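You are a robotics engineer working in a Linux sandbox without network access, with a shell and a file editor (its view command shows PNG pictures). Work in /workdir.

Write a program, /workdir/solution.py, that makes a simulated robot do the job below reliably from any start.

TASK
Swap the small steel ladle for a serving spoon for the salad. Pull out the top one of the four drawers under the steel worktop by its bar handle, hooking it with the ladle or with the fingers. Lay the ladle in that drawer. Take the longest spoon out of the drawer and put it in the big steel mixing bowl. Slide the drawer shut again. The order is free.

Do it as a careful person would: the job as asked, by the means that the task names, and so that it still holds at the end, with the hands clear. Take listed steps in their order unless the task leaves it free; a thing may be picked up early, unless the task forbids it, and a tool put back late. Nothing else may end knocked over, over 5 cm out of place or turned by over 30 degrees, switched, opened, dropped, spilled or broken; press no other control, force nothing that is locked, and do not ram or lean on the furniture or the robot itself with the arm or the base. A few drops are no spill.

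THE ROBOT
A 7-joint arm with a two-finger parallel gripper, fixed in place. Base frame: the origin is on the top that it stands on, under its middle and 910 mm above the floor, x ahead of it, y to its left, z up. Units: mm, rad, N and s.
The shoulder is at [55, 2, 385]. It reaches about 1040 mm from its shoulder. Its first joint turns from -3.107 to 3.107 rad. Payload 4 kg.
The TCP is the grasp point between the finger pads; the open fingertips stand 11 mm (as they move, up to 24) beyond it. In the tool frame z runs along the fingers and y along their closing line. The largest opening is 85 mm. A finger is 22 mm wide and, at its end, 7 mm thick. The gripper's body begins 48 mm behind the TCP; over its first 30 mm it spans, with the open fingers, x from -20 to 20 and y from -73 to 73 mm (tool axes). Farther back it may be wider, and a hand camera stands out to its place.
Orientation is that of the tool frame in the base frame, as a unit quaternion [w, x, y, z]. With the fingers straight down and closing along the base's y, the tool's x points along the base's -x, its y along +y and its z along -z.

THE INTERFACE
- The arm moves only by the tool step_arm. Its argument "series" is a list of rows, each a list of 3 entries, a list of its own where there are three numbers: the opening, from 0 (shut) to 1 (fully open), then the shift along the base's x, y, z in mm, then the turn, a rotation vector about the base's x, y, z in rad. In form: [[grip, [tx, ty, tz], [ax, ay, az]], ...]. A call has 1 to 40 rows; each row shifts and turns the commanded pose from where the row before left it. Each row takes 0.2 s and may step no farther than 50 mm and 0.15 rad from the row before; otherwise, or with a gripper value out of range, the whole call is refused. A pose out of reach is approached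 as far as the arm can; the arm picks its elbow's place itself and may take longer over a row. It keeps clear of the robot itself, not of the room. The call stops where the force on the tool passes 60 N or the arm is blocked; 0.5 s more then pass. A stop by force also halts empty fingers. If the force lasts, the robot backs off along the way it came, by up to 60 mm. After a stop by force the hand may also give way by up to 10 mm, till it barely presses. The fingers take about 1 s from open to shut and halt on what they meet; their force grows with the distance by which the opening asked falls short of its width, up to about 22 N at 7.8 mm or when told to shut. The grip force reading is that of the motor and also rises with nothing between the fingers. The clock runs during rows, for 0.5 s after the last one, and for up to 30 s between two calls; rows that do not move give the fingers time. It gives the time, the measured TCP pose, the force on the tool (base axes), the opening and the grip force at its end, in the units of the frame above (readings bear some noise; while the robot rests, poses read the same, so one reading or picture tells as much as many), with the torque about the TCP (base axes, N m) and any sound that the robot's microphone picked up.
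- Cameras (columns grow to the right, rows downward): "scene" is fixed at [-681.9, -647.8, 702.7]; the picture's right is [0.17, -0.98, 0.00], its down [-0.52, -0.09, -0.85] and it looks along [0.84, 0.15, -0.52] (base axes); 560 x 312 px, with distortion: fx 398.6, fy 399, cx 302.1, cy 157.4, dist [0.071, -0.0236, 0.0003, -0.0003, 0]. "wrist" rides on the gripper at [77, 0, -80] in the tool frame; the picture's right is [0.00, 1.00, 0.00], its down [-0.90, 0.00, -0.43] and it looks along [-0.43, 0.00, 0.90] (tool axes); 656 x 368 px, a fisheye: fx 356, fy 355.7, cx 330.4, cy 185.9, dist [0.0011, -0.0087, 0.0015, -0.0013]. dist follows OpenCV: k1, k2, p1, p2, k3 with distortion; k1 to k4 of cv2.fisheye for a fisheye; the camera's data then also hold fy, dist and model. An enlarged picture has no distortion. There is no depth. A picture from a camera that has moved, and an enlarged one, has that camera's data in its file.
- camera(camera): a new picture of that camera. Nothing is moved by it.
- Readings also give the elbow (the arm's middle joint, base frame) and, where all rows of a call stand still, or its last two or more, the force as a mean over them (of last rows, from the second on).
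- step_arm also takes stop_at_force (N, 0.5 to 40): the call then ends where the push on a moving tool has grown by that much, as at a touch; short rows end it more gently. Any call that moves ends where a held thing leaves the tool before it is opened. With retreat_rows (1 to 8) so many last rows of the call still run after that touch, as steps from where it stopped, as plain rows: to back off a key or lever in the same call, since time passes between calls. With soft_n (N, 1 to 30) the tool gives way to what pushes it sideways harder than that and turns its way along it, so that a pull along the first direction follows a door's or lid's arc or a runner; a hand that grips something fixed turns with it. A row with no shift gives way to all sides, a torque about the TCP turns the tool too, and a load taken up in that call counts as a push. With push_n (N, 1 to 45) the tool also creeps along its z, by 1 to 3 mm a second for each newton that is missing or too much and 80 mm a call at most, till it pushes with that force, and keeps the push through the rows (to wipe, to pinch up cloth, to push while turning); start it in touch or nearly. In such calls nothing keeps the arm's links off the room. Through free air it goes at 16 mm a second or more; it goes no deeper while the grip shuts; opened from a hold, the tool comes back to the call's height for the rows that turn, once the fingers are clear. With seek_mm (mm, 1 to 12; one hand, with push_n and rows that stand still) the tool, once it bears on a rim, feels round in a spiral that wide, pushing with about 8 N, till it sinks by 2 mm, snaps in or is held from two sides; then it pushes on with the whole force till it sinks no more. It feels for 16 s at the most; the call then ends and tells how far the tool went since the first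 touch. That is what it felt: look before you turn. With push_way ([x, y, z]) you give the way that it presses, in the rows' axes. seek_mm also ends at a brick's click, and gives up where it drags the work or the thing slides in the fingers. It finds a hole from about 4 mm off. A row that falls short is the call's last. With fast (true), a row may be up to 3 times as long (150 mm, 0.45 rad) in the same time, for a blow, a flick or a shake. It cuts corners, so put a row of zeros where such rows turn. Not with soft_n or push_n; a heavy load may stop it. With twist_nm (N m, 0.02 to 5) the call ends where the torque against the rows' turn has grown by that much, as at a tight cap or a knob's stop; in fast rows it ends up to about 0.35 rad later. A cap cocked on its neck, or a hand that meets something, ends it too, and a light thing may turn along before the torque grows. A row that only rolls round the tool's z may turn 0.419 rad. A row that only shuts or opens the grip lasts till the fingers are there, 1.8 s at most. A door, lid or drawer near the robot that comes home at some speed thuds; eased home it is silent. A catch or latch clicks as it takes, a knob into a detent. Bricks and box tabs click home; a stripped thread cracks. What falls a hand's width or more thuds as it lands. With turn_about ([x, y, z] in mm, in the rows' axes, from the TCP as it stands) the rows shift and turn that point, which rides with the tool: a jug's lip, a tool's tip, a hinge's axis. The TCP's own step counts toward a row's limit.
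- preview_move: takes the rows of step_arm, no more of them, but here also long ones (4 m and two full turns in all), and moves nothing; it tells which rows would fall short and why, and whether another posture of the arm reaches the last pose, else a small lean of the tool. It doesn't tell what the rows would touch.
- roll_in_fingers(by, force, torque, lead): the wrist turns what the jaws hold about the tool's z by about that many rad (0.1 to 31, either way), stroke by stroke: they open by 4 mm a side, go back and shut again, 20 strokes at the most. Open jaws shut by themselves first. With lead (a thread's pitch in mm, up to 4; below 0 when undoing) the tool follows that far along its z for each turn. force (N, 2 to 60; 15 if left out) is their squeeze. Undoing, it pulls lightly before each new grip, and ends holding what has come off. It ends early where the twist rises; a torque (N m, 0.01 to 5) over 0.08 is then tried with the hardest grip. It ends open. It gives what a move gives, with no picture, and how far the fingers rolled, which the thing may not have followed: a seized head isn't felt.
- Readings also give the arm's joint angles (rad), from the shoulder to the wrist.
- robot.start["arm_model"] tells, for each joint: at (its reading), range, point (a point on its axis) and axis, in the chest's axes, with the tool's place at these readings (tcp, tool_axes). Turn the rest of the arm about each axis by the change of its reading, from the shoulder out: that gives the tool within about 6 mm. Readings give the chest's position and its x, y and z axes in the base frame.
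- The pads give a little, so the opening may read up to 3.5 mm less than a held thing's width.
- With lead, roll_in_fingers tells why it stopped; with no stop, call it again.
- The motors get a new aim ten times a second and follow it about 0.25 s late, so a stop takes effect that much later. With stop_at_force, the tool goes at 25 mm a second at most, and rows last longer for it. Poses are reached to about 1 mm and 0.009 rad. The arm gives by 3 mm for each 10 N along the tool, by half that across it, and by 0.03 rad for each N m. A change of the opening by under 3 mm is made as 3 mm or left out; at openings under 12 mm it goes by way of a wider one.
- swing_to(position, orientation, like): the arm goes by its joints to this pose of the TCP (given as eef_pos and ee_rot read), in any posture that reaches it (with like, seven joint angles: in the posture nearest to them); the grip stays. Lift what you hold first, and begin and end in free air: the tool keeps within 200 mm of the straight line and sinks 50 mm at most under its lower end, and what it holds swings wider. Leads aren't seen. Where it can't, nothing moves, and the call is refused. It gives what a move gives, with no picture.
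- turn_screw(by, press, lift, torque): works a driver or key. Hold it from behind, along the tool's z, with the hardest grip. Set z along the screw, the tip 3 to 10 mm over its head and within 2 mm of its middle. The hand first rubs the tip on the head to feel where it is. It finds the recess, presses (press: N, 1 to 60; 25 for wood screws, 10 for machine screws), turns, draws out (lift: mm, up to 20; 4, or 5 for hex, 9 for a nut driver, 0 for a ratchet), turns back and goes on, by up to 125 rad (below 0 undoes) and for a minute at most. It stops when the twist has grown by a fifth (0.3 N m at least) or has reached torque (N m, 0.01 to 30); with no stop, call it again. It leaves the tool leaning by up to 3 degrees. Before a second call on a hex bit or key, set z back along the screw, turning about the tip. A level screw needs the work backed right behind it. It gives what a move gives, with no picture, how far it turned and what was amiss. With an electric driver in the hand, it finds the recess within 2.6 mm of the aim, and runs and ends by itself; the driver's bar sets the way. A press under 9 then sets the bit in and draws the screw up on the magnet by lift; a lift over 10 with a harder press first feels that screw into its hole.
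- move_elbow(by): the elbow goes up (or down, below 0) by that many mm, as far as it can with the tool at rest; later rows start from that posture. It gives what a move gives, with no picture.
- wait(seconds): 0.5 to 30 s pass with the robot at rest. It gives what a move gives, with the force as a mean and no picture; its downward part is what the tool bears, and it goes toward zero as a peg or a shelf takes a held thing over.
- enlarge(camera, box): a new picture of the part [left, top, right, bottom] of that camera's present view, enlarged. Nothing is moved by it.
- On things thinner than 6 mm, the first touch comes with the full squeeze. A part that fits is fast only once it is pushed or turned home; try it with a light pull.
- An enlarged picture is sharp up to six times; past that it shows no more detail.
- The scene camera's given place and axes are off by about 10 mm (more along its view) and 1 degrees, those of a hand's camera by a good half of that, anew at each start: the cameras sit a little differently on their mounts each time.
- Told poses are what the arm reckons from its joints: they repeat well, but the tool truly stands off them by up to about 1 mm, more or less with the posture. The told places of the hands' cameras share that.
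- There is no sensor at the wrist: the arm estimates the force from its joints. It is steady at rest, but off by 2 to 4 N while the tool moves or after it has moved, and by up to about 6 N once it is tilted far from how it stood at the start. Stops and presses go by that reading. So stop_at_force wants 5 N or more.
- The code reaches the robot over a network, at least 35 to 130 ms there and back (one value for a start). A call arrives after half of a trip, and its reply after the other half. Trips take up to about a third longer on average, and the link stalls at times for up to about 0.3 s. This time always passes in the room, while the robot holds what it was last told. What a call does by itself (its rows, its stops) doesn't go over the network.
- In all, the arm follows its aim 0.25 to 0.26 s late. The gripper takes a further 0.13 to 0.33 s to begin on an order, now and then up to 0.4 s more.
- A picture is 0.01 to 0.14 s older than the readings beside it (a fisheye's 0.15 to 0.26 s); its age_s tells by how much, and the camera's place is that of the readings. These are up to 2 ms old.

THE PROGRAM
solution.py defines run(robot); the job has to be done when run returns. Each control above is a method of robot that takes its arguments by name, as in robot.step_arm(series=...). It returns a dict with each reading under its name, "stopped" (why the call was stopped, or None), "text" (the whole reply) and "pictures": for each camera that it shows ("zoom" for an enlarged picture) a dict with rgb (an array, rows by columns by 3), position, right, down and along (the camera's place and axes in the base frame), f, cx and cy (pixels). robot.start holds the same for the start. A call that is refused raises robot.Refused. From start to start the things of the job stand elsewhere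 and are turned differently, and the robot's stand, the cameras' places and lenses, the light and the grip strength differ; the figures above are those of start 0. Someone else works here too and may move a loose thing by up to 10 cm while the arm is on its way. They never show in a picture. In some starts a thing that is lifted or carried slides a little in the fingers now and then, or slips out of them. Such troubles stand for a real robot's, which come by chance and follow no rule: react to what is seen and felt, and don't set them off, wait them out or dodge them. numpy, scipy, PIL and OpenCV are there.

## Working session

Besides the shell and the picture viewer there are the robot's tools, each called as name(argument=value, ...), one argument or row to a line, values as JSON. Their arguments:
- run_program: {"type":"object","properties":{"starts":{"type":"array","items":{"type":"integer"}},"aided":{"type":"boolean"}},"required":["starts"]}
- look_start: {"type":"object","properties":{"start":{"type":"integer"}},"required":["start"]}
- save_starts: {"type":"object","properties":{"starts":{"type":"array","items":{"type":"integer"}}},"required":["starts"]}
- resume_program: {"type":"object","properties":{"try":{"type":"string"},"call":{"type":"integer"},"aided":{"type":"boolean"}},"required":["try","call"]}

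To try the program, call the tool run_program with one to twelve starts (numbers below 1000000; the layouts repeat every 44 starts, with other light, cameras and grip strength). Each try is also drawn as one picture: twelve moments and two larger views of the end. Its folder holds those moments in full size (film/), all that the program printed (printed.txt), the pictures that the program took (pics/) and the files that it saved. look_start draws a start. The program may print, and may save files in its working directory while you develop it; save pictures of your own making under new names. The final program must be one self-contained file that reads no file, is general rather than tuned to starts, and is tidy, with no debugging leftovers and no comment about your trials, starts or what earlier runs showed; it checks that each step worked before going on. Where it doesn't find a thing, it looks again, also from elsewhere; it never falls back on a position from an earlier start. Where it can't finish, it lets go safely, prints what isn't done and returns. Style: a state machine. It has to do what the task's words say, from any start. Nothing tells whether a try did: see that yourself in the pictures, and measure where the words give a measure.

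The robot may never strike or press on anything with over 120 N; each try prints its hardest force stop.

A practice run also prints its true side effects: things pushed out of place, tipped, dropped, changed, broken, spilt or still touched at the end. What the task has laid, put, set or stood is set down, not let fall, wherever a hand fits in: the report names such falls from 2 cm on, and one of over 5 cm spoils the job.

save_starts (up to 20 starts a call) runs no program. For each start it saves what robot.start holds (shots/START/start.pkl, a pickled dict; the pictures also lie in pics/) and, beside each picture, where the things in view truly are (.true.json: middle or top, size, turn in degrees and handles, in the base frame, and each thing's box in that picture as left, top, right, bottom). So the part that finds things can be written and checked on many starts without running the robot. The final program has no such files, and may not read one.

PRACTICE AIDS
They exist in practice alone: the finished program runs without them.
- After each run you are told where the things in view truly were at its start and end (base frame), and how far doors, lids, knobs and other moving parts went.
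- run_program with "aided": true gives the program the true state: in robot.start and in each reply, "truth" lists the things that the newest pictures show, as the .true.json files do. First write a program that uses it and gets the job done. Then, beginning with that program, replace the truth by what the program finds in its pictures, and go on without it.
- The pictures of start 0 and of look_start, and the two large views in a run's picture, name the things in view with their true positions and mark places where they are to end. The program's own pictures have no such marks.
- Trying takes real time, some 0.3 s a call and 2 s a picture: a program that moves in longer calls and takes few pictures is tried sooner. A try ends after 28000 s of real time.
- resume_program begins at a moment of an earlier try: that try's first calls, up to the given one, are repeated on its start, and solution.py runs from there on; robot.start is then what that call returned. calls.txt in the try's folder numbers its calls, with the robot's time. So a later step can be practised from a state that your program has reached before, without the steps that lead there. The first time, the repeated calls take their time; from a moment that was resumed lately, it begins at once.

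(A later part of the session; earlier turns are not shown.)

```bash
cd /workdir/dev; cat p_plan.py
```

```text
# ---------------------------------------------------------------- the things and the room

class Shape:
    """A utensil as it lies on its back: u runs towards its head, v across it and z up from the top.

    The handle has rows of u, half width and z. The head is its rim, shrunk by some scale at each depth.
    grips are the u at which to take it, spots the points that bear a fingertip, and rolls the ways in which it
    may lie, the likely ones first.
    """

    def __init__(self, name, handle, end, rim, inward, rings, grips, spots, rolls):
        self.name, self.handle, self.rim, self.inward = name, np.array(handle, float), rim, np.array(inward, float)
        self.grips, self.spots, self.rolls = grips, spots, rolls
        middle = (rim.min(axis=0) + rim.max(axis=0)) / 2
        self.head = np.vstack([middle + scale * (rim - middle) + depth * self.inward for depth, scale in rings])
        sides = self.sides(np.linspace(*self.handle[[0, -1], 0], 14))
        self.points = np.vstack([*sides, end, self.head[::max(len(rim) // 12, 1)]])
        self.tips = np.array([self.spine(self.handle[0, 0]), middle])

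    def half_width(self, u):
        return np.interp(u, *self.handle[:, :2].T)

    def spine(self, u):
        return np.stack([u, 0 * u, np.interp(u, *self.handle[:, ::2].T)], axis=-1)

    def sides(self, u, toward=UP):
        """The handle's two edges as seen from this way; its cross section is an oval, 4 mm thick."""
        radii = np.column_stack([0 * u, self.half_width(u), 0 * u + 2.0])
        stretched = radii * [0, toward[2], -toward[1]]
        edge = radii * stretched / (np.linalg.norm(stretched, axis=1, keepdims=True) + 1e-9)
        return [self.spine(u) + side * edge for side in (1, -1)]


def circle(centre, normal, radius):
    angles = np.linspace(0, 2 * np.pi, 49)
    return centre + radius * np.column_stack([np.cos(angles), np.sin(angles)]) @ axes_from(normal, [1, 0, 0])[:, :2].T


def mirrored(half):
    """The closed curve made of this half and its mirror image."""
    half = np.array(half, float)
    return np.vstack([half, half[::-1] * [1, -1, 1], half[:1]])


LADLE = Shape("ladle", [(-86, 9.6, 28.6), (-50, 7.1, 21), (0, 5.1, 8.5), (35, 4.4, 4), (58, 4.9, 4)],
              end=mirrored([(-100, 9, 13), (-91, 8, 0)]), rim=circle([73.4, 0, 29.5], [-0.964, 0, 0.264], 28.6),
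              inward=(0.964, 0, -0.264), rings=((0, 1), (16, 0.91), (23, 0.74), (29.8, 0.27)),
              grips=(-15, -35, -55), spots=((25, 0, 5), (-25, 0, 15), (-82, 0, 28)),
              rolls=((0,), (0.7, -0.7), (1.4, -1.4, 2.2, -2.2, 3.14)))
SPOON = Shape("spoon", [(-131, 6, 2), (-121, 8.1, 2.3), (-99, 7.5, 2.6), (-49, 6.1, 8), (0, 3.8, 15.5), (30, 3.2, 18.5),
                        (53, 4.8, 17)], end=mirrored([(-132, 4, 0), (-112, 8, 0)]),
              rim=mirrored([(61, 5.8, 12.6), (67, 16.5, 13), (77, 26.2, 13.5), (89, 29.1, 14.2), (103, 28.4, 15),
                            (117, 23.2, 16), (127, 17.6, 16.5), (135.5, 8, 17)]),
              inward=(0, 0, -1), rings=((0, 1), (7, 0.72), (12.5, 0.36), (14.5, 0.05)),
              grips=(12, 28, -8, -28, -48, -68), spots=((95, 0, 3), (-105, 0, 3)), rolls=((0,), (3.14,)))


class Utensil:
    """A shape at a place."""

    def __init__(self, shape, origin, axes):
        self.shape, self.origin, self.axes = shape, np.asarray(origin, float), axes

    @classmethod
    def lying(cls, shape, place, bearing, roll=0.0):
        """At rest on a level top, the middle of its handle over this place and its head towards this bearing."""
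        rolled = turn([1, 0, 0], roll)
        points = shape.points @ rolled.T
        a, b = (part[part[:, 2].argmin()] for part in (points[points[:, 0] < 0], points[points[:, 0] > 0]))
        axes = turn(UP, bearing) @ turn([0, 1, 0], np.arctan2(b[2] - a[2], b[0] - a[0])) @ rolled
        return cls(shape, place - axes @ shape.spine(0.0) * [1, 1, 0] - (shape.points @ axes[2]).min() * UP, axes)

    def at(self, local):
        return self.origin + np.asarray(local) @ self.axes.T

    def ends(self):
        """The end of the handle and the middle of the head."""
        return self.at(self.shape.tips)

    def rest(self):
        """The place, bearing and roll of a lying utensil."""
        place = np.append(self.at(self.shape.spine(0.0))[:2], self.at(self.shape.points)[:, 2].min())
        return place, np.arctan2(self.axes[1, 0], self.axes[0, 0]), np.arctan2(*self.axes[2, 1:])

    def ground(self):
        """The height of the top that a lying utensil is on: the drawer's floor or the worktop."""
        return FLOOR if self.origin[2] < FLOOR / 2 else 0.0

    def in_tool(self, p, R):
        return Utensil(self.shape, R.T @ (self.origin - p), R.T @ self.axes)

    def carried(self, p, R):
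        """Where a utensil given in tool axes is while the tool is at this pose."""
        return Utensil(self.shape, p + R @ self.origin, R @ self.axes)

    def tool_pose(self, goal):
        """The tool pose that brings a utensil given in tool axes to goal."""
        R = goal.axes @ self.axes.T
        return goal.origin - R @ self.origin, R


class Bowl:
    """The mixing bowl: the middle of its foot, and its axes, since it may stand a little tilted on something."""

    def __init__(self, place, tilt=(0.0, 0.0)):
        self.foot = np.array([place[0], place[1], 40 * np.hypot(*tilt)])
        self.axes = Rotation.from_rotvec([*tilt, 0]).as_matrix()
        self.top = self.foot + BOWL_HEIGHT * self.axes[:, 2]

    def holding(self, thing, bearing):
        """A thing given in the bowl's axes, turned round in the bowl to this bearing."""
        return thing.carried(self.foot, self.axes @ turn(UP, bearing))


BOWL_RADIUS, BOWL_HEIGHT = 129.0, 125.0
BOWL_PROFILE = np.array([(0, 4), (55, 4), (80, 20), (100, 45), (114, 80), (123, 122), (130, 124)], float)
FLOOR, WALL_TOP, HALF_WIDTH, FRONT_WALL = -150.0, -73.0, 254.0, 74.0        # the inside of the shut top drawer
BAR_HEIGHT, DRAWER_PITCH = -113.0, 144.0
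EDGE = 18.0                 # the worktop's edge, behind the shut drawer's bar
SHUT, UNLATCHED, FULL_PULL = 6.0, 120.0, 472.0      # how far the drawer is out
COLUMN_RADIUS = 65.0        # the arm's own foot
HANDLE_OPENING = 32.0
PICK_OPENING = 36.0
CLOSING_STEPS = (PICK_OPENING, 27.0, 20.0)
HOVER = 130.0


class Room:
    """What is known of the furniture and the things, and how clear of it all the hand is."""

    def __init__(self, arm):
        self.arm = arm
        self.frame = None           # its origin lies over the middle of the shut drawer's handle
        self.pulled = 0.0
        self.bowl = None
        self.ladle = None
        self.spoon_in_bowl = None

    def boxes(self):
        """Worktop, cabinets under and over it, the drawer's front, inner front and sides, and other things on the top."""
        out = self.pulled
        return [((-2000, EDGE, -40), (2000, 900, 0)),
                ((-2000, 40, -900), (-HALF_WIDTH, 900, -40)),
                ((HALF_WIDTH, 40, -900), (2000, 900, -40)),
                ((-290, 40, -900), (290, 900, -160)),
                ((-290, 55, -62), (290, 900, -40)),
                ((-2000, 430, 580), (2000, 900, 1300)),
                ((-290, 40 - out, -190), (290, 59 - out, -43)),
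                ((-270, 40 - out, -190), (270, FRONT_WALL - out, WALL_TOP)),
                ((-270, 40 - out, -190), (-HALF_WIDTH, 40, WALL_TOP)),
                ((HALF_WIDTH, 40 - out, -190), (270, 40, WALL_TOP)),
                ((-2000, -20, 0), (2000, 900, 135)) if self.bowl is None else ((-2000, 400, 0), (2000, 900, 320))]

    def gaps(self, points, resting):
        """The distance of each point from the room; resting points may touch what things lie on."""
        local = self.frame.local(points)
        gaps = [box_distance(local, low, high) for low, high in self.boxes()]
        gaps[0] = np.where(resting & (local[:, 1] > EDGE) & (local[:, 2] > -10), np.inf, gaps[0])
        gaps.append(np.where(resting | (local[:, 1] < 40 - self.pulled), np.inf, local[:, 2] - FLOOR))
        gaps.append(segment_distance(points, self.arm.shoulder * [1, 1, 0], self.arm.shoulder) - COLUMN_RADIUS)
        if self.bowl is not None:
            x, y, z = ((points - self.bowl.foot) @ self.bowl.axes).T
            section = np.column_stack([np.hypot(x, y), z])
            gaps += [segment_distance(section, a, b) for a, b in zip(BOWL_PROFILE, BOWL_PROFILE[1:])]
        if self.spoon_in_bowl is not None:
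            gaps.append(segment_distance(points, *self.spoon_in_bowl.ends()) - 15)
        return np.min(gaps, axis=0)

    def clearance(self, p, R, opening, held=None):
        """The gap between the room and the hand with what it holds."""
        centres, radii = self.arm.balls(p, R, opening)
        gap = (self.gaps(centres, radii < 5.5) - radii).min()
        if held is not None:
            gap = min(gap, self.gaps(held.carried(p, R).at(held.shape.points), np.array(True)).min())
        return float(gap)

    def headroom(self, p, R, opening, held=None):
        """The height of the hand and what it holds over the worktop, where other things may stand."""
        centres, radii = hand_balls(p, R, opening)
        points = centres - radii[:, None] * UP
        if held is not None:
            points = np.vstack([points, held.carried(p, R).at(held.shape.points)])
        local = self.frame.local(points)
        return local[local[:, 1] > EDGE, 2].min(initial=np.inf)


# ---------------------------------------------------------------- planning

class HandleMoves:
    """Tool poses at the drawer's bar. slope turns the tool about the bar, lean tips it along the bar."""

    def __init__(self, arm, room):
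        self.arm, self.room = arm, room
        self.side = np.sign(np.dot(room.frame.origin - arm.shoulder, room.frame.x))

    def way(self, lean, slope):
        frame = self.room.frame
        return frame.x * self.side * np.sin(lean) + (frame.y * np.sin(slope) - UP * np.cos(slope)) * np.cos(lean)

    def bar(self, offset, pulled):
        return self.room.frame.at(-offset * self.side, -pulled, BAR_HEIGHT)

    def pinch(self, lean, slope, pulled):
        """The bar between the pads, the upper finger behind it."""
        z = self.way(lean, slope)
        return self.bar(25, pulled) - 8 * z, axes_from(z, self.room.frame.x * self.side)

    def hook(self, pulled, gap=0.0):
        """The shut fingers between the bar and the drawer's front."""
        R = axes_from(self.way(0.45, np.interp(pulled, (140, 240), (0.3, 0.05))), -self.room.frame.y)
        return self.bar(52, pulled) - (17 + gap) * R[:, 0] - 11 * R[:, 2], R

    def push(self, lean, pulled, gap=0.0):
        """The shut fingers against the bar's outer side."""
        R = axes_from(self.way(lean, np.interp(pulled, (120, 320), (0.45, 0.0))), -self.room.frame.y)
        return self.bar(78, pulled) + (17 + gap) * R[:, 0] - 8 * R[:, 2], R

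    def pinch_angles(self, pulled):
        """The most upright pinch that clears the worktop and stays in reach up to pulled."""
        for lean, slope in itertools.product(np.radians(np.arange(25, 56, 5)), np.radians(np.arange(40, 76, 2.5))):
            p, R = self.pinch(lean, slope, self.room.pulled)
            if (self.room.clearance(p, R, HANDLE_OPENING) > 6
                    and self.arm.reaches((p - 100 * R[:, 2], R), (p, R), self.pinch(lean, slope, pulled))):
                return lean, slope
        raise Trouble("the drawer's handle is out of reach")

    def push_lean(self, pulled):
        """The most upright push that is in reach from a drawer this far out till it is shut, or None."""
        return next((lean for lean in (0.35, 0.52, 0.7) if self.arm.reaches(
            *(self.push(lean, out, gap=9) for out in np.linspace(pulled, -20, 8)), spare=4)), None)

    def longest_pull(self):
        """How far the drawer can be drawn out and still be pushed back."""
        return next(pulled for pulled in np.arange(FULL_PULL, -1, -4)
                    if pulled == 0 or self.arm.reaches(self.hook(pulled), spare=4) and self.push_lean(pulled + 3))


def grasps(arm, room, thing):
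    """Grasps across a handle with the fingertips just over the top that it lies on; the upright and roomy ones first."""
    shape, (place, bearing, _), options, tight = thing.shape, thing.rest(), [], []
    way = heading(bearing)
    for pitch, roll, camera_side in itertools.product(np.arange(-44, 45, 4), np.arange(-44, 45, 4), (1, -1)):
        R = axes_from(turn(way, np.radians(roll)) @ turn(np.cross(UP, way), np.radians(pitch)) @ -UP, way * camera_side)
        cost = abs(pitch) + 2.2 * abs(roll) + (shape is SPOON and camera_side == 1) * 40 - 4 * np.dot(R[:, 0], level(place))
        options += [(cost + 0.4 * abs(u - shape.grips[0]), float(u), R) for u in shape.grips]
    for _, u, R in sorted(options, key=lambda option: option[0]):
        p = thing.at(shape.spine(u)) - 12 * R[:, 2]
        if not arm.reaches((p, R)):
            continue
        lowest = min(lowest_point(p, R, opening) for opening in (CLOSING_STEPS[-1], 8))
        p = p + R[:, 2] * (place[2] + 1.5 - lowest) / R[2, 2]
        deepest = max(np.dot(thing.at(side[0]) - p, R[:, 2]) for side in shape.sides(np.array([u])))
        if (deepest < tip_reach(8) - 4.5 and room.clearance(p, R, PICK_OPENING) > 4
                and arm.reaches((p - HOVER * R[:, 2], R), (p, R), (p + 50 * UP, R))):
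            gap = min(room.clearance(p - back * R[:, 2], R, PICK_OPENING) for back in (0, 40, 80, HOVER))
            if gap > 8:
                yield p, R
            elif gap > 4:
                tight.append((p, R))
    yield from tight


def plan_lift(arm, room, held, p, R, height):
    """Tool poses that raise a held thing from where it lay, drawing it from under the worktop or the bowl first."""
    def clear(poses, gap):
        return all(room.clearance(*pose, 12, held) > gap for pose in between(poses, 15))

    frame, start, loose = room.frame, min(room.clearance(p, R, 12, held), 8) - 1, (p + 35 * UP, R)
    if not clear([(p, R), loose], start):
        return None
    for out, aside, tip in sorted(itertools.product(np.arange(-20, 221, 20), (0, -30, 30, -70, 70), (0, 0.25, -0.25)),
                                  key=lambda option: abs(option[0]) + 2 * abs(option[1]) + 200 * abs(option[2])):
        free = (p + (35 + 100 * abs(tip)) * UP - out * frame.y + aside * frame.x, turn(frame.x, tip) @ R)
        if room.clearance(*free, 12, held) > 10:
            top = (arm.raised(*free, height), free[1])
            if (top[0] is not None and arm.reaches((p, R), free, top, spare=4)
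                    and clear([top, free], 10) and clear([free, loose], start)):
                return [loose, free, top]
    return None


@functools.lru_cache(maxsize=None)
def leaning_spoon(lean, roll, skew=0.0):
    """The spoon in a bowl at the origin: its handle just over the rim at +x, its head just over the inner wall."""
    axes = turn(UP, np.pi + skew) @ turn([0, 1, 0], lean) @ turn([1, 0, 0], roll)
    origins = [BOWL_RADIUS - 4, 0, BOWL_HEIGHT + 4] - SPOON.spine(np.arange(-125.0, 20)) @ axes.T
    x, y, z = np.moveaxis(origins[:, None] + SPOON.head @ axes.T, -1, 0)
    return Utensil(SPOON, origins[np.argmax(np.all(z > np.interp(np.hypot(x, y), *BOWL_PROFILE.T) + 2, axis=1))], axes)


def plan_lean(arm, room, held):
    """The tool pose that leans the spoon in the bowl with its handle out of the way, or None."""
    options, face_down = [], np.pi * (held.axes[2, 2] > 0)
    for lean, roll, bearing in itertools.product((0.67, 0.78), (0, 0.17, -0.17, 0.35, -0.35), np.arange(0, 6.28, 0.175)):
        goal = room.bowl.holding(leaning_spoon(lean, roll + face_down), bearing)
        p, R = held.tool_pose(goal)
        joints, end = arm.posture(p, R, spare=4), goal.ends()[0]
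        depth = room.frame.local(end)[1]
        if joints is None or depth > 370 or np.hypot(*(end - arm.shoulder)[:2]) < 140:
            continue
        near_ladle = 0 if room.ladle is None else max(260 - np.hypot(*(end - room.ladle.origin)[:2]), 0)
        cost = (12 * lean + 4 * abs(roll) + 0.5 * abs(joints[4]) + 2 * max(abs(joints[6]) - 2, 0) + max(0.8 - joints[3], 0)
                + 3 * max(0.6 - joints[5], 0) + (max(EDGE + 100 - depth, 0) + near_ladle) / 60)
        options.append((cost, p, R))
    for _, p, R in sorted(options, key=lambda option: option[0]):
        if (arm.reaches((p + 160 * UP, R), (p, R), (p - 110 * R[:, 2], R), spare=4)
                and all(room.clearance(p - back * R[:, 2], R, 30) > 10 for back in (0, 50, 110))):
            return p, R
    return None


def plan_lay(arm, room, thing, held, floor_map):
    """The tool pose that lays a thing, held as it lay, on a roomy part of the drawer's floor with little turning; or None."""
    frame, options, (_, bearing_now, roll_now) = room.frame, [], thing.rest()
    fingers = (grid((-11, 12, 22), (-25, 26, 50), (15, 16)) - held.origin) @ held.axes
    places = grid((-230, 231, 10), (FRONT_WALL + 16 - room.pulled, EDGE - 20, 10), (FLOOR, FLOOR + 1))
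    places = frame.origin + places @ frame.axes.T
    for bearing, more_roll in itertools.product(np.arctan2(frame.x[1], frame.x[0]) + np.radians(np.arange(0, 360, 15)),
                                                (0, 0.25, -0.25, 0.5, -0.5)):
        lying = Utensil.lying(held.shape, np.zeros(3), bearing, roll_now + more_roll)
        p, R = held.tool_pose(lying)
        drop = max(2 - lowest_point(p, R, PICK_OPENING), 0)
        footprint = lying.at(np.vstack([held.shape.points, fingers]))
        gaps = floor_map.gap(frame.local(places[:, None] + footprint)[..., :2]).min(axis=1)
        cost = 3 * np.arccos(np.cos(bearing - bearing_now)) + 30 * abs(more_roll) + drop
        options += [(cost - min(gaps[i], 40) - gaps[i] / 10, places[i] + p + drop * UP, R)
                    for i in np.flatnonzero((gaps > 4) & (drop < 10) & arm.spans(places + p, R))]
    for _, p, R in sorted(options, key=lambda option: option[0]):
        over = (p + (130 - p[2]) * UP, R)
        if (arm.reaches((p, R), (p - 120 * R[:, 2], R), over)
                and all(room.clearance(p - back * R[:, 2], R, opening) > 10
                        for back, opening in ((120, FULL_OPENING), (110, FULL_OPENING), (60, PICK_OPENING)))
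                and all(room.clearance(*pose, PICK_OPENING, held) > 10 for pose in between([(p, R), over], 25))):
            return p, R
    return None


def plan_drag(arm, room, thing):
    """A tool pose with the shut fingertips on a thing in the drawer, and the shift that draws it into the open; or None."""
    frame, options = room.frame, []
    for spot in thing.at(thing.shape.spots):
        local = frame.local(spot)[:2]
        to_open = np.clip(local, (-120, FRONT_WALL + 100 - room.pulled), (120, -80)) - local
        if thing.ground() == FLOOR and np.any(to_open):
            way = frame.axes[:, :2] @ unit(to_open)
            for back, aside, spin in grid((0, 1.1, 0.2), (-0.9, 1, 0.3), (0, 6.2, np.pi / 12)):
                z = unit(aside * np.cross(UP, way) - back * way - UP)
                options.append((back + abs(aside), spot - 4 * way, turn(z, spin) @ axes_from(z, way), 45 * way))
    for _, spot, R, shift in sorted(options, key=lambda option: option[0]):
        centres, radii = hand_balls(np.zeros(3), R, 0)
        undersides = centres - radii[:, None] * UP
        p = spot - undersides[undersides[:, 2] < undersides[:, 2].min() + 2].mean(axis=0)
        poses = [(end - back * R[:, 2], R) for end in (p, p + shift) for back in (0, 40, 80, HOVER)]
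        if (np.all(p[2] + undersides[radii > 6.5, 2] > FLOOR + 24) and arm.reaches(*poses)
                and all(room.clearance(*pose, 0) > 12 for pose in poses)):
            return p, R, shift
    return None


def plan_view(arm, room, target, distance, way=-UP):
    """A tool pose from which the hand camera looks at target as nearly this way as it can."""
    out, options = level(target - arm.shoulder), []
    for lean, spin in itertools.product((0, 0.2, -0.2, 0.4, -0.4, 0.65, 0.9, 1.2), np.radians(np.arange(0, 360, 20))):
        along = unit(unit(way) + lean * out)
        p, R = camera_pose(target - distance * along, along, turn(along, spin) @ axes_from(along, UP + out)[:, 0])
        joints = arm.posture(p, R)
        if joints is not None:
            options.append((8 * abs(lean) + 0.6 * abs(joints[4]) + 0.25 * abs(joints[6] - arm.joints[6])
                            + 2 * max(0.7 - joints[5], 0), p, R))
    for _, p, R in sorted(options, key=lambda option: option[0]):
        if room.clearance(p, R, FULL_OPENING) > 30 and room.headroom(p, R, FULL_OPENING) > 90:
            return p, R
    return None


def plan_route(arm, room, p, R, held=None):
    """Where to rise to, and where to come down from, on the lowest clear way to a pose; or None."""
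    def margins(poses):
        return np.min([(room.clearance(*pose, arm.opening, held), room.headroom(*pose, arm.opening, held))
                       for pose in poses], axis=0)

    if not arm.reaches((p, R), spare=2):
        return None
    ends, routes = [(arm.p, arm.R), (p, R)], []
    for height in (-np.inf, 60, 130, 200, 270, 340, 410):
        start, goal = (arm.raised(*end, height) for end in ends)
        if start is None or goal is None:
            continue
        first = arm.posture(start, arm.R, spare=4) if start[2] > arm.p[2] else arm.joints
        across = [arm.tool_pose(joints) for joints in np.linspace(first, arm.posture(goal, R, spare=2), 16)[1:]]
        routes.append((margins(between([ends[0], (start, arm.R), *across, ends[1]], 25)), (start, goal)))
        if np.all(routes[-1][0] > np.minimum(margins(ends) - 3, (25, 90))):
            return routes[-1][1]
    return next((route for margin, route in routes if np.all(margin > np.minimum(margins(ends) - 3, (10, 60)))), None)
```

```bash
cd /workdir/dev; cat p_job.py
```

```text
# ---------------------------------------------------------------- the job

State = enum.Enum("State", "SURVEY FIND_DRAWER FIND_THINGS UNLATCH DRAW_OUT TAKE_SPOON PUT_SPOON TAKE_LADLE LAY_LADLE "
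                           "SHUT_DRAWER WITHDRAW DONE")
MAX_TRIES = 5
# For trouble in a state: the state to try again from, and the state to go on with once the tries are used up.
ON_TROUBLE = {
    State.SURVEY: (State.SURVEY, State.DONE),
    State.FIND_DRAWER: (State.SURVEY, State.DONE),
    State.FIND_THINGS: (State.FIND_THINGS, State.DONE),
    State.UNLATCH: (State.UNLATCH, State.SHUT_DRAWER),
    State.DRAW_OUT: (State.DRAW_OUT, State.SHUT_DRAWER),
    State.TAKE_SPOON: (State.TAKE_SPOON, State.TAKE_LADLE),
    State.PUT_SPOON: (State.TAKE_SPOON, State.TAKE_LADLE),
    State.TAKE_LADLE: (State.TAKE_LADLE, State.SHUT_DRAWER),
    State.LAY_LADLE: (State.TAKE_LADLE, State.SHUT_DRAWER),
    State.SHUT_DRAWER: (State.SHUT_DRAWER, State.WITHDRAW),
    State.WITHDRAW: (State.WITHDRAW, State.DONE),
}


# A place in the counter's frame to look at: from how far, how much slanting into the counter, and with the whole lens?
View = collections.namedtuple("View", "place distance slant wide", defaults=(0.0, False))


class Job:
    """The state machine. Each state is a method that checks its own result and returns the next state."""

    def __init__(self, robot):
        self.robot = robot
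        self.arm = Arm(robot)
        self.room = Room(self.arm)
        self.mount = np.zeros(6)
        self.tries = collections.Counter()
        self.side = None            # on which side of the robot, along the counter, the job lies
        self.release = None         # the tool pose at which to let go of a held thing
        self.way_back = []          # tool poses that take a held thing back to where it lay
        self.ladle_laid = False
        self.drawer_shut = True

    def run(self):
        state = State.SURVEY
        while state is not State.DONE:
            try:
                state = getattr(self, state.name.lower())()
            except (Trouble, self.robot.Refused) as trouble:
                print(f"{state.name}: {trouble}")
                self.get_clear()
                self.tries[state] += 1
                state = ON_TROUBLE[state][self.tries[state] >= MAX_TRIES]
        undone = [words for words, done in (("the longest spoon is not in the bowl", self.room.spoon_in_bowl),
                                            ("the ladle is not in the drawer", self.ladle_laid),
                                            ("the drawer is not shut", self.drawer_shut)) if not done]
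        print("Not done: " + "; ".join(undone) + "." if undone else "Done.")

    # ------------------------------------------------------------ moving

    def go(self, p, R):
        arm = self.arm
        route = plan_route(arm, self.room, p, R, arm.held)
        if route is None:
            raise OutOfReach("no way there is clear")
        for move, *pose in ((arm.line, route[0], arm.R), (arm.travel, route[1], R), (arm.line, p, R)):
            if arm.miss(*pose) > 3:
                move(*pose)

    def approach(self, p, R, slow, force=8.0):
        """The last stretch to a pose, slowly and ready for a touch; how far short of it the tool stays."""
        self.arm.line(p + slow, R, step=25)
        self.arm.follow([(p, R)], step=5, stop_at_force=force)
        return float(np.linalg.norm(self.arm.p - p))

    def back_off(self, distance):
        self.arm.line(self.arm.p - distance * self.arm.R[:, 2], step=25)

    def let_go(self, opening):
        """Lets go of the held thing, draws the hand back, and gives where the thing was left."""
        thing, self.arm.held = self.arm.held.carried(self.arm.p, self.arm.R), None
        self.arm.set_opening(opening)
        self.back_off(110)
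        self.arm.set_opening(FULL_OPENING)
        return thing

    def get_clear(self):
        """After trouble: takes a held thing back to where it lay, and draws the empty hand away."""
        arm, failures = self.arm, (Trouble, self.robot.Refused)
        with contextlib.suppress(*failures):
            if arm.held is not None:
                self.go(*self.way_back[0])
                arm.follow(self.way_back[1:-1], step=20)
                self.approach(*self.way_back[-1], 35 * UP)
                self.let_go(PICK_OPENING)
                return
        with contextlib.suppress(*failures):
            if arm.held is not None:
                arm.follow([(arm.p + (FLOOR - arm.p[2]) * UP, arm.R)], step=5, stop_at_force=8)
        arm.held = None
        with contextlib.suppress(*failures):
            if arm.grip == 0 and arm.opening > EMPTY:
                arm.set_opening(HANDLE_OPENING)
            if self.room.frame is not None and arm.p[2] < 200:
                self.back_off(90)
        with contextlib.suppress(*failures):
            if arm.p[2] < 60:
                arm.line(arm.p + 60 * UP)
            arm.set_opening(FULL_OPENING)

    # ------------------------------------------------------------ looking

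    def snap(self, wide):
        """What the hand camera shows once the arm has come to rest: all of it, or its middle square enlarged."""
        self.arm.note(self.robot.wait(seconds=0.5))
        if wide:
            return self.robot.camera(camera="wrist")["pictures"]["wrist"]
        height, width = self.robot.start["pictures"]["wrist"]["rgb"].shape[:2]
        box = [(width - height) // 2, 0, (width + height) // 2, height]
        return self.robot.enlarge(camera="wrist", box=box)["pictures"]["zoom"]

    def picture(self, wide=False):
        return Picture(self.snap(wide), self.mount, self.arm.opening)

    def look(self, views):
        """Pictures of the views that are in reach."""
        pictures, frame = [], self.room.frame
        for view in views:
            pose = plan_view(self.arm, self.room, frame.at(*view.place), view.distance, view.slant * frame.y - UP)
            if pose is not None:
                with contextlib.suppress(OutOfReach):
                    self.go(*pose)
                    pictures.append(self.picture(view.wide))
        return pictures

    def search(self, find, *rounds):
        """Takes the views of one round after another till find gives something for a round's pictures; else None."""
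        found = (find(pictures) for pictures in map(self.look, rounds) if pictures)
        return next((result for result in found if result is not None), None)

    def worktop_views(self):
        """Rounds of views that cover more and more of the worktop."""
        return ([View((x * self.side, 170, 0), 500) for x in (-190, 190)],
                [View((x * self.side, 140, 0), 420, 0.35) for x in (130, -130)],
                [View((x * self.side, 200, 0), 480) for x in (-430, 430)])

    def drawer_views(self):
        """Rounds of views of the open drawer: from above, then slanting in under the worktop."""
        middle = (FRONT_WALL - self.room.pulled + EDGE) / 2
        return ([View((x * self.side, middle, FLOOR), 460) for x in (-110, 110)],
                [View((0, EDGE - 50, FLOOR), 480, 0.6)],
                [View((x * self.side, EDGE, FLOOR), 400, 0.9) for x in (-130, 130)])

    def inspect(self, thing):
        """Looks from close by at where a utensil is thought to lie; gives it as it is seen, and how well it shows."""
        room, height = self.room, thing.ground()
        for _ in range(2):
            x, y, _ = room.frame.local(thing.ends().mean(axis=0))
            hidden = room.frame.local(thing.at(thing.shape.points))[:, 1].max() - EDGE + 25 if height == FLOOR else 0
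            views = ([View((x, y, height), 360, max(hidden, 0) / 110 + more)] for more in (0, 0.25, 0.5))
            seen, quality = self.search(lambda pictures: find_lying(thing.shape, pictures, room, height, thing),
                                        *views) or (None, 0.0)
            if quality < MAYBE or np.linalg.norm(seen.origin - thing.origin) < 40:
                break
            thing = seen
        return seen, quality

    def seek(self, shape, rounds, expected=None):
        """A lying utensil, checked from close by: the first that surely shows, else the likeliest; or None."""
        best = highest([(None, LIKELY), self.inspect(expected)]) if expected else (None, LIKELY)
        for views in rounds:
            if best[1] > SURE:
                break
            thing, quality = find_lying(shape, self.look(views), self.room, views[0].place[2])
            if quality > MAYBE:
                best = highest([best, self.inspect(thing)])
        return best[0]

    def seek_bowl(self):
        room = self.room
        rounds = [] if room.bowl is None else [[View(room.frame.local(room.bowl.top), 400)]]
        bowl = self.search(lambda pictures: find_bowl(pictures, room), *rounds, *self.worktop_views())
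        if bowl is None:
            raise Trouble("the mixing bowl is not to be seen")
        room.bowl = bowl

    def seek_spoon_in_bowl(self):
        """Looks into the bowl and notes whether the spoon is in it."""
        def find(pictures):
            room.bowl = find_bowl(pictures, room) or room.bowl
            return find_in_bowl(pictures[0], room)

        room = self.room
        place = room.frame.local(room.bowl.top)
        room.spoon_in_bowl = self.search(find, [View(place, 400)], [View(place, 350, 0.3)])
        return room.spoon_in_bowl

    def measure_pull(self):
        """How far the drawer is out. What the arm reckons is finer than a picture, so it stands if the picture agrees."""
        room = self.room
        views = ((room.pulled, 0.35 if room.pulled < 60 else 0.1), (room.pulled, 0.7), (100, 0.4), (330, 0.2))
        seen = self.search(lambda pictures: find_pull(pictures[0], room.frame),
                           *([View((0, -out, BAR_HEIGHT), 340, slant)] for out, slant in views))
        if seen is None:
            raise Trouble("the drawer's handle is not to be seen")
        if abs(seen - room.pulled) > 7:
            room.pulled = max(seen, 0.0)
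        return room.pulled

    # ------------------------------------------------------------ picking up

    def plan_take(self, thing, height, plan_release):
        """A grasp of a utensil, the poses that lift it to this height, and the pose at which to let it go; or None."""
        for p, R in itertools.islice(grasps(self.arm, self.room, thing), 100):
            held = thing.in_tool(p, R)
            lift = plan_lift(self.arm, self.room, held, p, R, height)
            release = lift and plan_release(thing, held)
            if release:
                return p, R, lift, release
        return None

    def drag(self, thing):
        """Sets the shut fingertips on a utensil that cannot be grasped, and draws it into the open."""
        arm, plan = self.arm, plan_drag(self.arm, self.room, thing)
        if plan is None:
            raise Trouble(f"the {thing.shape.name} is out of reach")
        p, R, shift = plan
        arm.set_opening(0)
        self.go(p - HOVER * R[:, 2], R)
        if self.approach(p - 4 * UP, R, 20 * UP - 25 * R[:, 2], force=6) > 15:
            raise Trouble("the fingers met something on their way down")
        arm.follow([(arm.p + shift - UP, R)], step=4, stop_at_force=15)
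        arm.line(arm.p + 15 * UP - 15 * R[:, 2])
        self.back_off(100)
        arm.set_opening(FULL_OPENING)

    def take(self, thing, height, plan_release):
        """Takes a utensil by its handle and lifts it to this height."""
        arm, name = self.arm, thing.shape.name
        plan = self.plan_take(thing, height, plan_release)
        for _ in range(3):
            if plan is None:
                self.drag(thing)
                thing, quality = self.inspect(thing)
                if quality < LIKELY:
                    raise Trouble(f"the {name} is no longer to be seen")
                plan = self.plan_take(thing, height, plan_release)
        if plan is None:
            raise Trouble(f"no grasp of the {name} is in reach")
        p, R, lift, self.release = plan
        self.go(p - HOVER * R[:, 2], R)
        self.close_in(p, R)
        if arm.set_opening(0) > 22:
            raise Trouble(f"the fingers shut on something wider than the {name}'s handle")
        arm.held, self.way_back = thing.in_tool(p, R), lift[::-1] + [(p, R)]
        if not (arm.follow(lift[:1], step=8) and arm.follow(lift[1:], step=25)):
            raise Trouble(f"the {name} does not come free")

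    def close_in(self, p, R):
        """Brings the fingers down round a handle; a hand that leans narrows them on the way to keep them off the top."""
        slow = -60 * R[:, 2]
        for opening in CLOSING_STEPS:
            back = max(lowest_point(p, R, CLOSING_STEPS[-1]) - lowest_point(p, R, opening), 0) / -R[2, 2]
            self.arm.set_opening(opening)
            if self.approach(p - back * R[:, 2], R, slow + back * R[:, 2]) > 6:
                raise Trouble("the fingers met something on their way down")
            if back < 1:
                return
            slow = self.arm.p - p

    # ------------------------------------------------------------ states

    def survey(self):
        """Looks down from high up where the scene camera points, to learn the hand camera's mount and the top's edge."""
        arm, start, room = self.arm, self.robot.start["pictures"], self.room
        scene = start["scene"]
        aim = scene["position"] - scene["along"] * scene["position"][2] / scene["along"][2]
        attempt = self.tries[State.SURVEY] + self.tries[State.FIND_DRAWER]
        bearing = np.arctan2(aim[1], aim[0]) + 0.15 * attempt * (-1) ** attempt
        shots = []
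        for out in (heading(bearing + offset) for offset in (-0.3, 0.3, 0.0)):
            pose = camera_pose(arm.shoulder * [1, 1, 0] + 430 * out + 530 * UP, -UP, out)
            (arm.travel if room.frame is None else self.go)(*pose)
            shots.append(self.snap(wide=True))
        mount = find_mount([Picture(shot, self.mount, None) for shot in shots + [start["wrist"]]])
        eye, p, R = Picture(shots[-1], mount, None).eye, arm.p, arm.R
        for spin in (turn(out, 0.65 * np.sign(arm.joints[0])), turn(UP, 1.5)):
            arm.travel(eye + spin @ (p - eye), spin @ R)
            shots.append(self.snap(wide=True))
        *downwards, aside, spun = (Picture(shot, mount, arm.opening) for shot in shots)
        self.mount = find_turn(downwards[-1], spun, aside, mount)
        for picture in downwards + [spun]:
            picture.set_mount(self.mount)
        room.frame = find_edge(downwards + [spun])
        if room.frame is None:
            raise Trouble("the worktop's edge is not to be seen")
        self.side = np.sign(np.dot(aim, room.frame.x))
        return State.FIND_DRAWER

    def find_drawer(self):
        """Looks along the front under the worktop for the stack of four drawers."""
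        room = self.room
        along = self.search(lambda pictures: find_drawers(pictures[0], room.frame),
                            *([View((x * self.side, 0, -160), 430, 1.0, wide=True)] for x in (560, 750, 350)))
        if along is None:
            raise Trouble("the drawers are not to be seen")
        room.frame = Frame(room.frame.at(along, 0, 0), room.frame.y)
        return State.FIND_THINGS

    def find_things(self):
        """Looks over the worktop, sets the frame right by its edge, and finds the bowl and the ladle."""
        room, pictures = self.room, self.look(self.worktop_views()[0])
        if pictures:
            room.frame = fit_edge(pictures, room.frame)
            room.bowl = find_bowl(pictures, room)
        if room.bowl is None:
            self.seek_bowl()
        ladle, quality = find_lying(LADLE, pictures, room, 0.0)
        room.ladle = ladle if quality > SURE else self.seek(LADLE, self.worktop_views())
        if room.ladle is None:
            raise Trouble("the ladle is not to be seen")
        return State.UNLATCH

    def unlatch(self):
        """Takes the bar between the fingers and pulls the drawer off its catch, far enough to hook it from above."""
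        arm, room = self.arm, self.room
        if self.measure_pull() > UNLATCHED - 15:
            return State.DRAW_OUT
        moves = HandleMoves(arm, room)
        angles = moves.pinch_angles(UNLATCHED)
        p, R = moves.pinch(*angles, room.pulled)
        self.go(p - 100 * R[:, 2], R)
        arm.set_opening(HANDLE_OPENING)
        if self.approach(p, R, -35 * R[:, 2], force=12) > 6 or not 7 < arm.set_opening(0) < 16:
            raise Trouble("the fingers did not get round the bar")
        self.drawer_shut = False
        off_catch = moves.pinch(*angles, min(room.pulled + 50, UNLATCHED))
        if arm.follow([off_catch], step=3):
            arm.follow([moves.pinch(*angles, UNLATCHED)], step=12, start=off_catch)
        room.pulled += np.dot(p - arm.p, room.frame.y)
        arm.set_opening(HANDLE_OPENING)
        self.back_off(70)
        arm.set_opening(FULL_OPENING)
        if self.measure_pull() < UNLATCHED - 15:
            raise Trouble("the drawer did not follow the hand")
        return State.DRAW_OUT

    def draw_out(self):
        """Hooks the shut fingers behind the bar and draws the drawer out as far as the arm can push it back from."""
        arm, room = self.arm, self.room
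        moves = HandleMoves(arm, room)
        goal = moves.longest_pull()
        if self.tries[State.DRAW_OUT] and self.measure_pull() > goal - 25:
            return State.TAKE_SPOON
        p, R = moves.hook(room.pulled, gap=4)
        arm.set_opening(0)
        self.go(p - 80 * R[:, 2], R)
        if self.approach(p, R, -40 * R[:, 2], force=10) > 6:
            raise Trouble("the fingers did not get behind the bar")
        path = [moves.hook(pulled) for pulled in np.linspace(room.pulled + 15, goal - 20, 5)]
        if arm.follow(path, step=14):
            arm.follow([moves.hook(goal - 3)], step=5, stop_at_force=12, start=path[-1])
        room.pulled += np.dot(p - arm.p, room.frame.y)
        arm.line(arm.p + 2 * room.frame.y)
        self.back_off(110)
        arm.set_opening(FULL_OPENING)
        if self.measure_pull() < goal - 25:
            raise Trouble("the drawer did not come all the way")
        return State.TAKE_SPOON

    def take_spoon(self):
        """Looks where the bowl is by now and that it is empty, then takes the spoon from wherever it lies."""
        arm, room = self.arm, self.room
        if self.seek_spoon_in_bowl():
            return State.TAKE_LADLE
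        spoon = self.seek(SPOON, self.drawer_views() + self.worktop_views())
        if spoon is None:
            raise Trouble("the longest spoon is not to be seen")
        self.take(spoon, 170, lambda _, held: plan_lean(arm, room, held))
        return State.PUT_SPOON

    def put_spoon(self):
        """Leans the spoon in the bowl; looks from over the bowl, and again before letting go, that it has stayed."""
        def stayed():
            return moved < 6 or bowl_shows(self.picture(wide=True), room)

        arm, room, moved = self.arm, self.room, np.inf
        for _ in range(4):
            pose = plan_lean(arm, room, arm.held)
            if pose is None:
                raise Trouble("the bowl is out of reach with this hold of the spoon")
            p, R = pose
            self.go(p + 150 * UP, R)
            if stayed():
                if self.approach(p, R, 110 * UP) < 40 and stayed():
                    break
                arm.line(p + 150 * UP, R, step=15)
            before = room.bowl
            self.seek_bowl()
            moved = np.linalg.norm(room.bowl.top - before.top)
        else:
            raise Trouble("the spoon does not go into the bowl")
        room.spoon_in_bowl = self.let_go(30)
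        if not self.seek_spoon_in_bowl():
            raise Trouble("the spoon is not to be seen in the bowl")
        return State.TAKE_LADLE

    def take_ladle(self):
        """Maps the free part of the drawer's floor, then takes the ladle from wherever it lies."""
        room = self.room
        from_above, *slanting = self.drawer_views()
        floor_map = self.search(lambda pictures: FloorMap(pictures, room), from_above)
        if floor_map is None:
            raise Trouble("the drawer's floor is not to be seen")
        ladle = self.seek(LADLE, (from_above, *self.worktop_views(), *slanting), room.ladle)
        if ladle is None:
            raise Trouble("the ladle is not to be seen")
        room.ladle, self.ladle_laid = ladle, ladle.ground() == FLOOR
        self.take(ladle, 110, lambda thing, held: plan_lay(self.arm, room, thing, held, floor_map))
        self.ladle_laid = False
        return State.LAY_LADLE

    def lay_ladle(self):
        p, R = self.release
        self.go(p + (130 - p[2]) * UP, R)
        self.approach(p, R, 35 * UP)
        ladle = self.let_go(PICK_OPENING)
        if self.seek(LADLE, self.drawer_views(), ladle) is None:
            raise Trouble("the ladle is not to be seen in the drawer")
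        self.ladle_laid = True
        return State.SHUT_DRAWER

    def shut_drawer(self):
        """Pushes on the bar with the shut fingers, and eases the drawer home till its catch clicks."""
        arm, room = self.arm, self.room
        if self.drawer_shut:
            return State.WITHDRAW
        moves, force = HandleMoves(arm, room), min(25 + 8 * self.tries[State.SHUT_DRAWER], 40)
        lean = moves.push_lean(self.measure_pull()) or 0.7
        p, R = moves.push(lean, room.pulled, gap=9)
        arm.set_opening(0)
        self.go(p - 100 * R[:, 2], R)
        if self.approach(p, R, -40 * R[:, 2], force=10) > 6:
            raise Trouble("the fingers did not get in front of the bar")
        path = [moves.push(lean, pulled) for pulled in np.linspace(room.pulled + 9, min(room.pulled + 9, 25), 6)]
        if arm.follow(path, step=14):
            arm.follow([moves.push(lean, -25)], step=4, stop_at_force=force, start=path[-1])
        pressed_home = arm.clicked or force == 40
        room.pulled = max(room.pulled + 7 + np.dot(p - arm.p, room.frame.y), 0.0)
        arm.line(arm.p - 15 * room.frame.y - 80 * arm.R[:, 2], step=25)
        arm.set_opening(FULL_OPENING)
        if self.measure_pull() > SHUT or not pressed_home:
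            raise Trouble("the drawer is not home")
        self.drawer_shut = True
        return State.WITHDRAW

    def withdraw(self):
        """Ends high over the bowl, with a last look that the spoon is still in it."""
        self.seek_spoon_in_bowl()
        return State.DONE


def run(robot):
    Job(robot).run()
```

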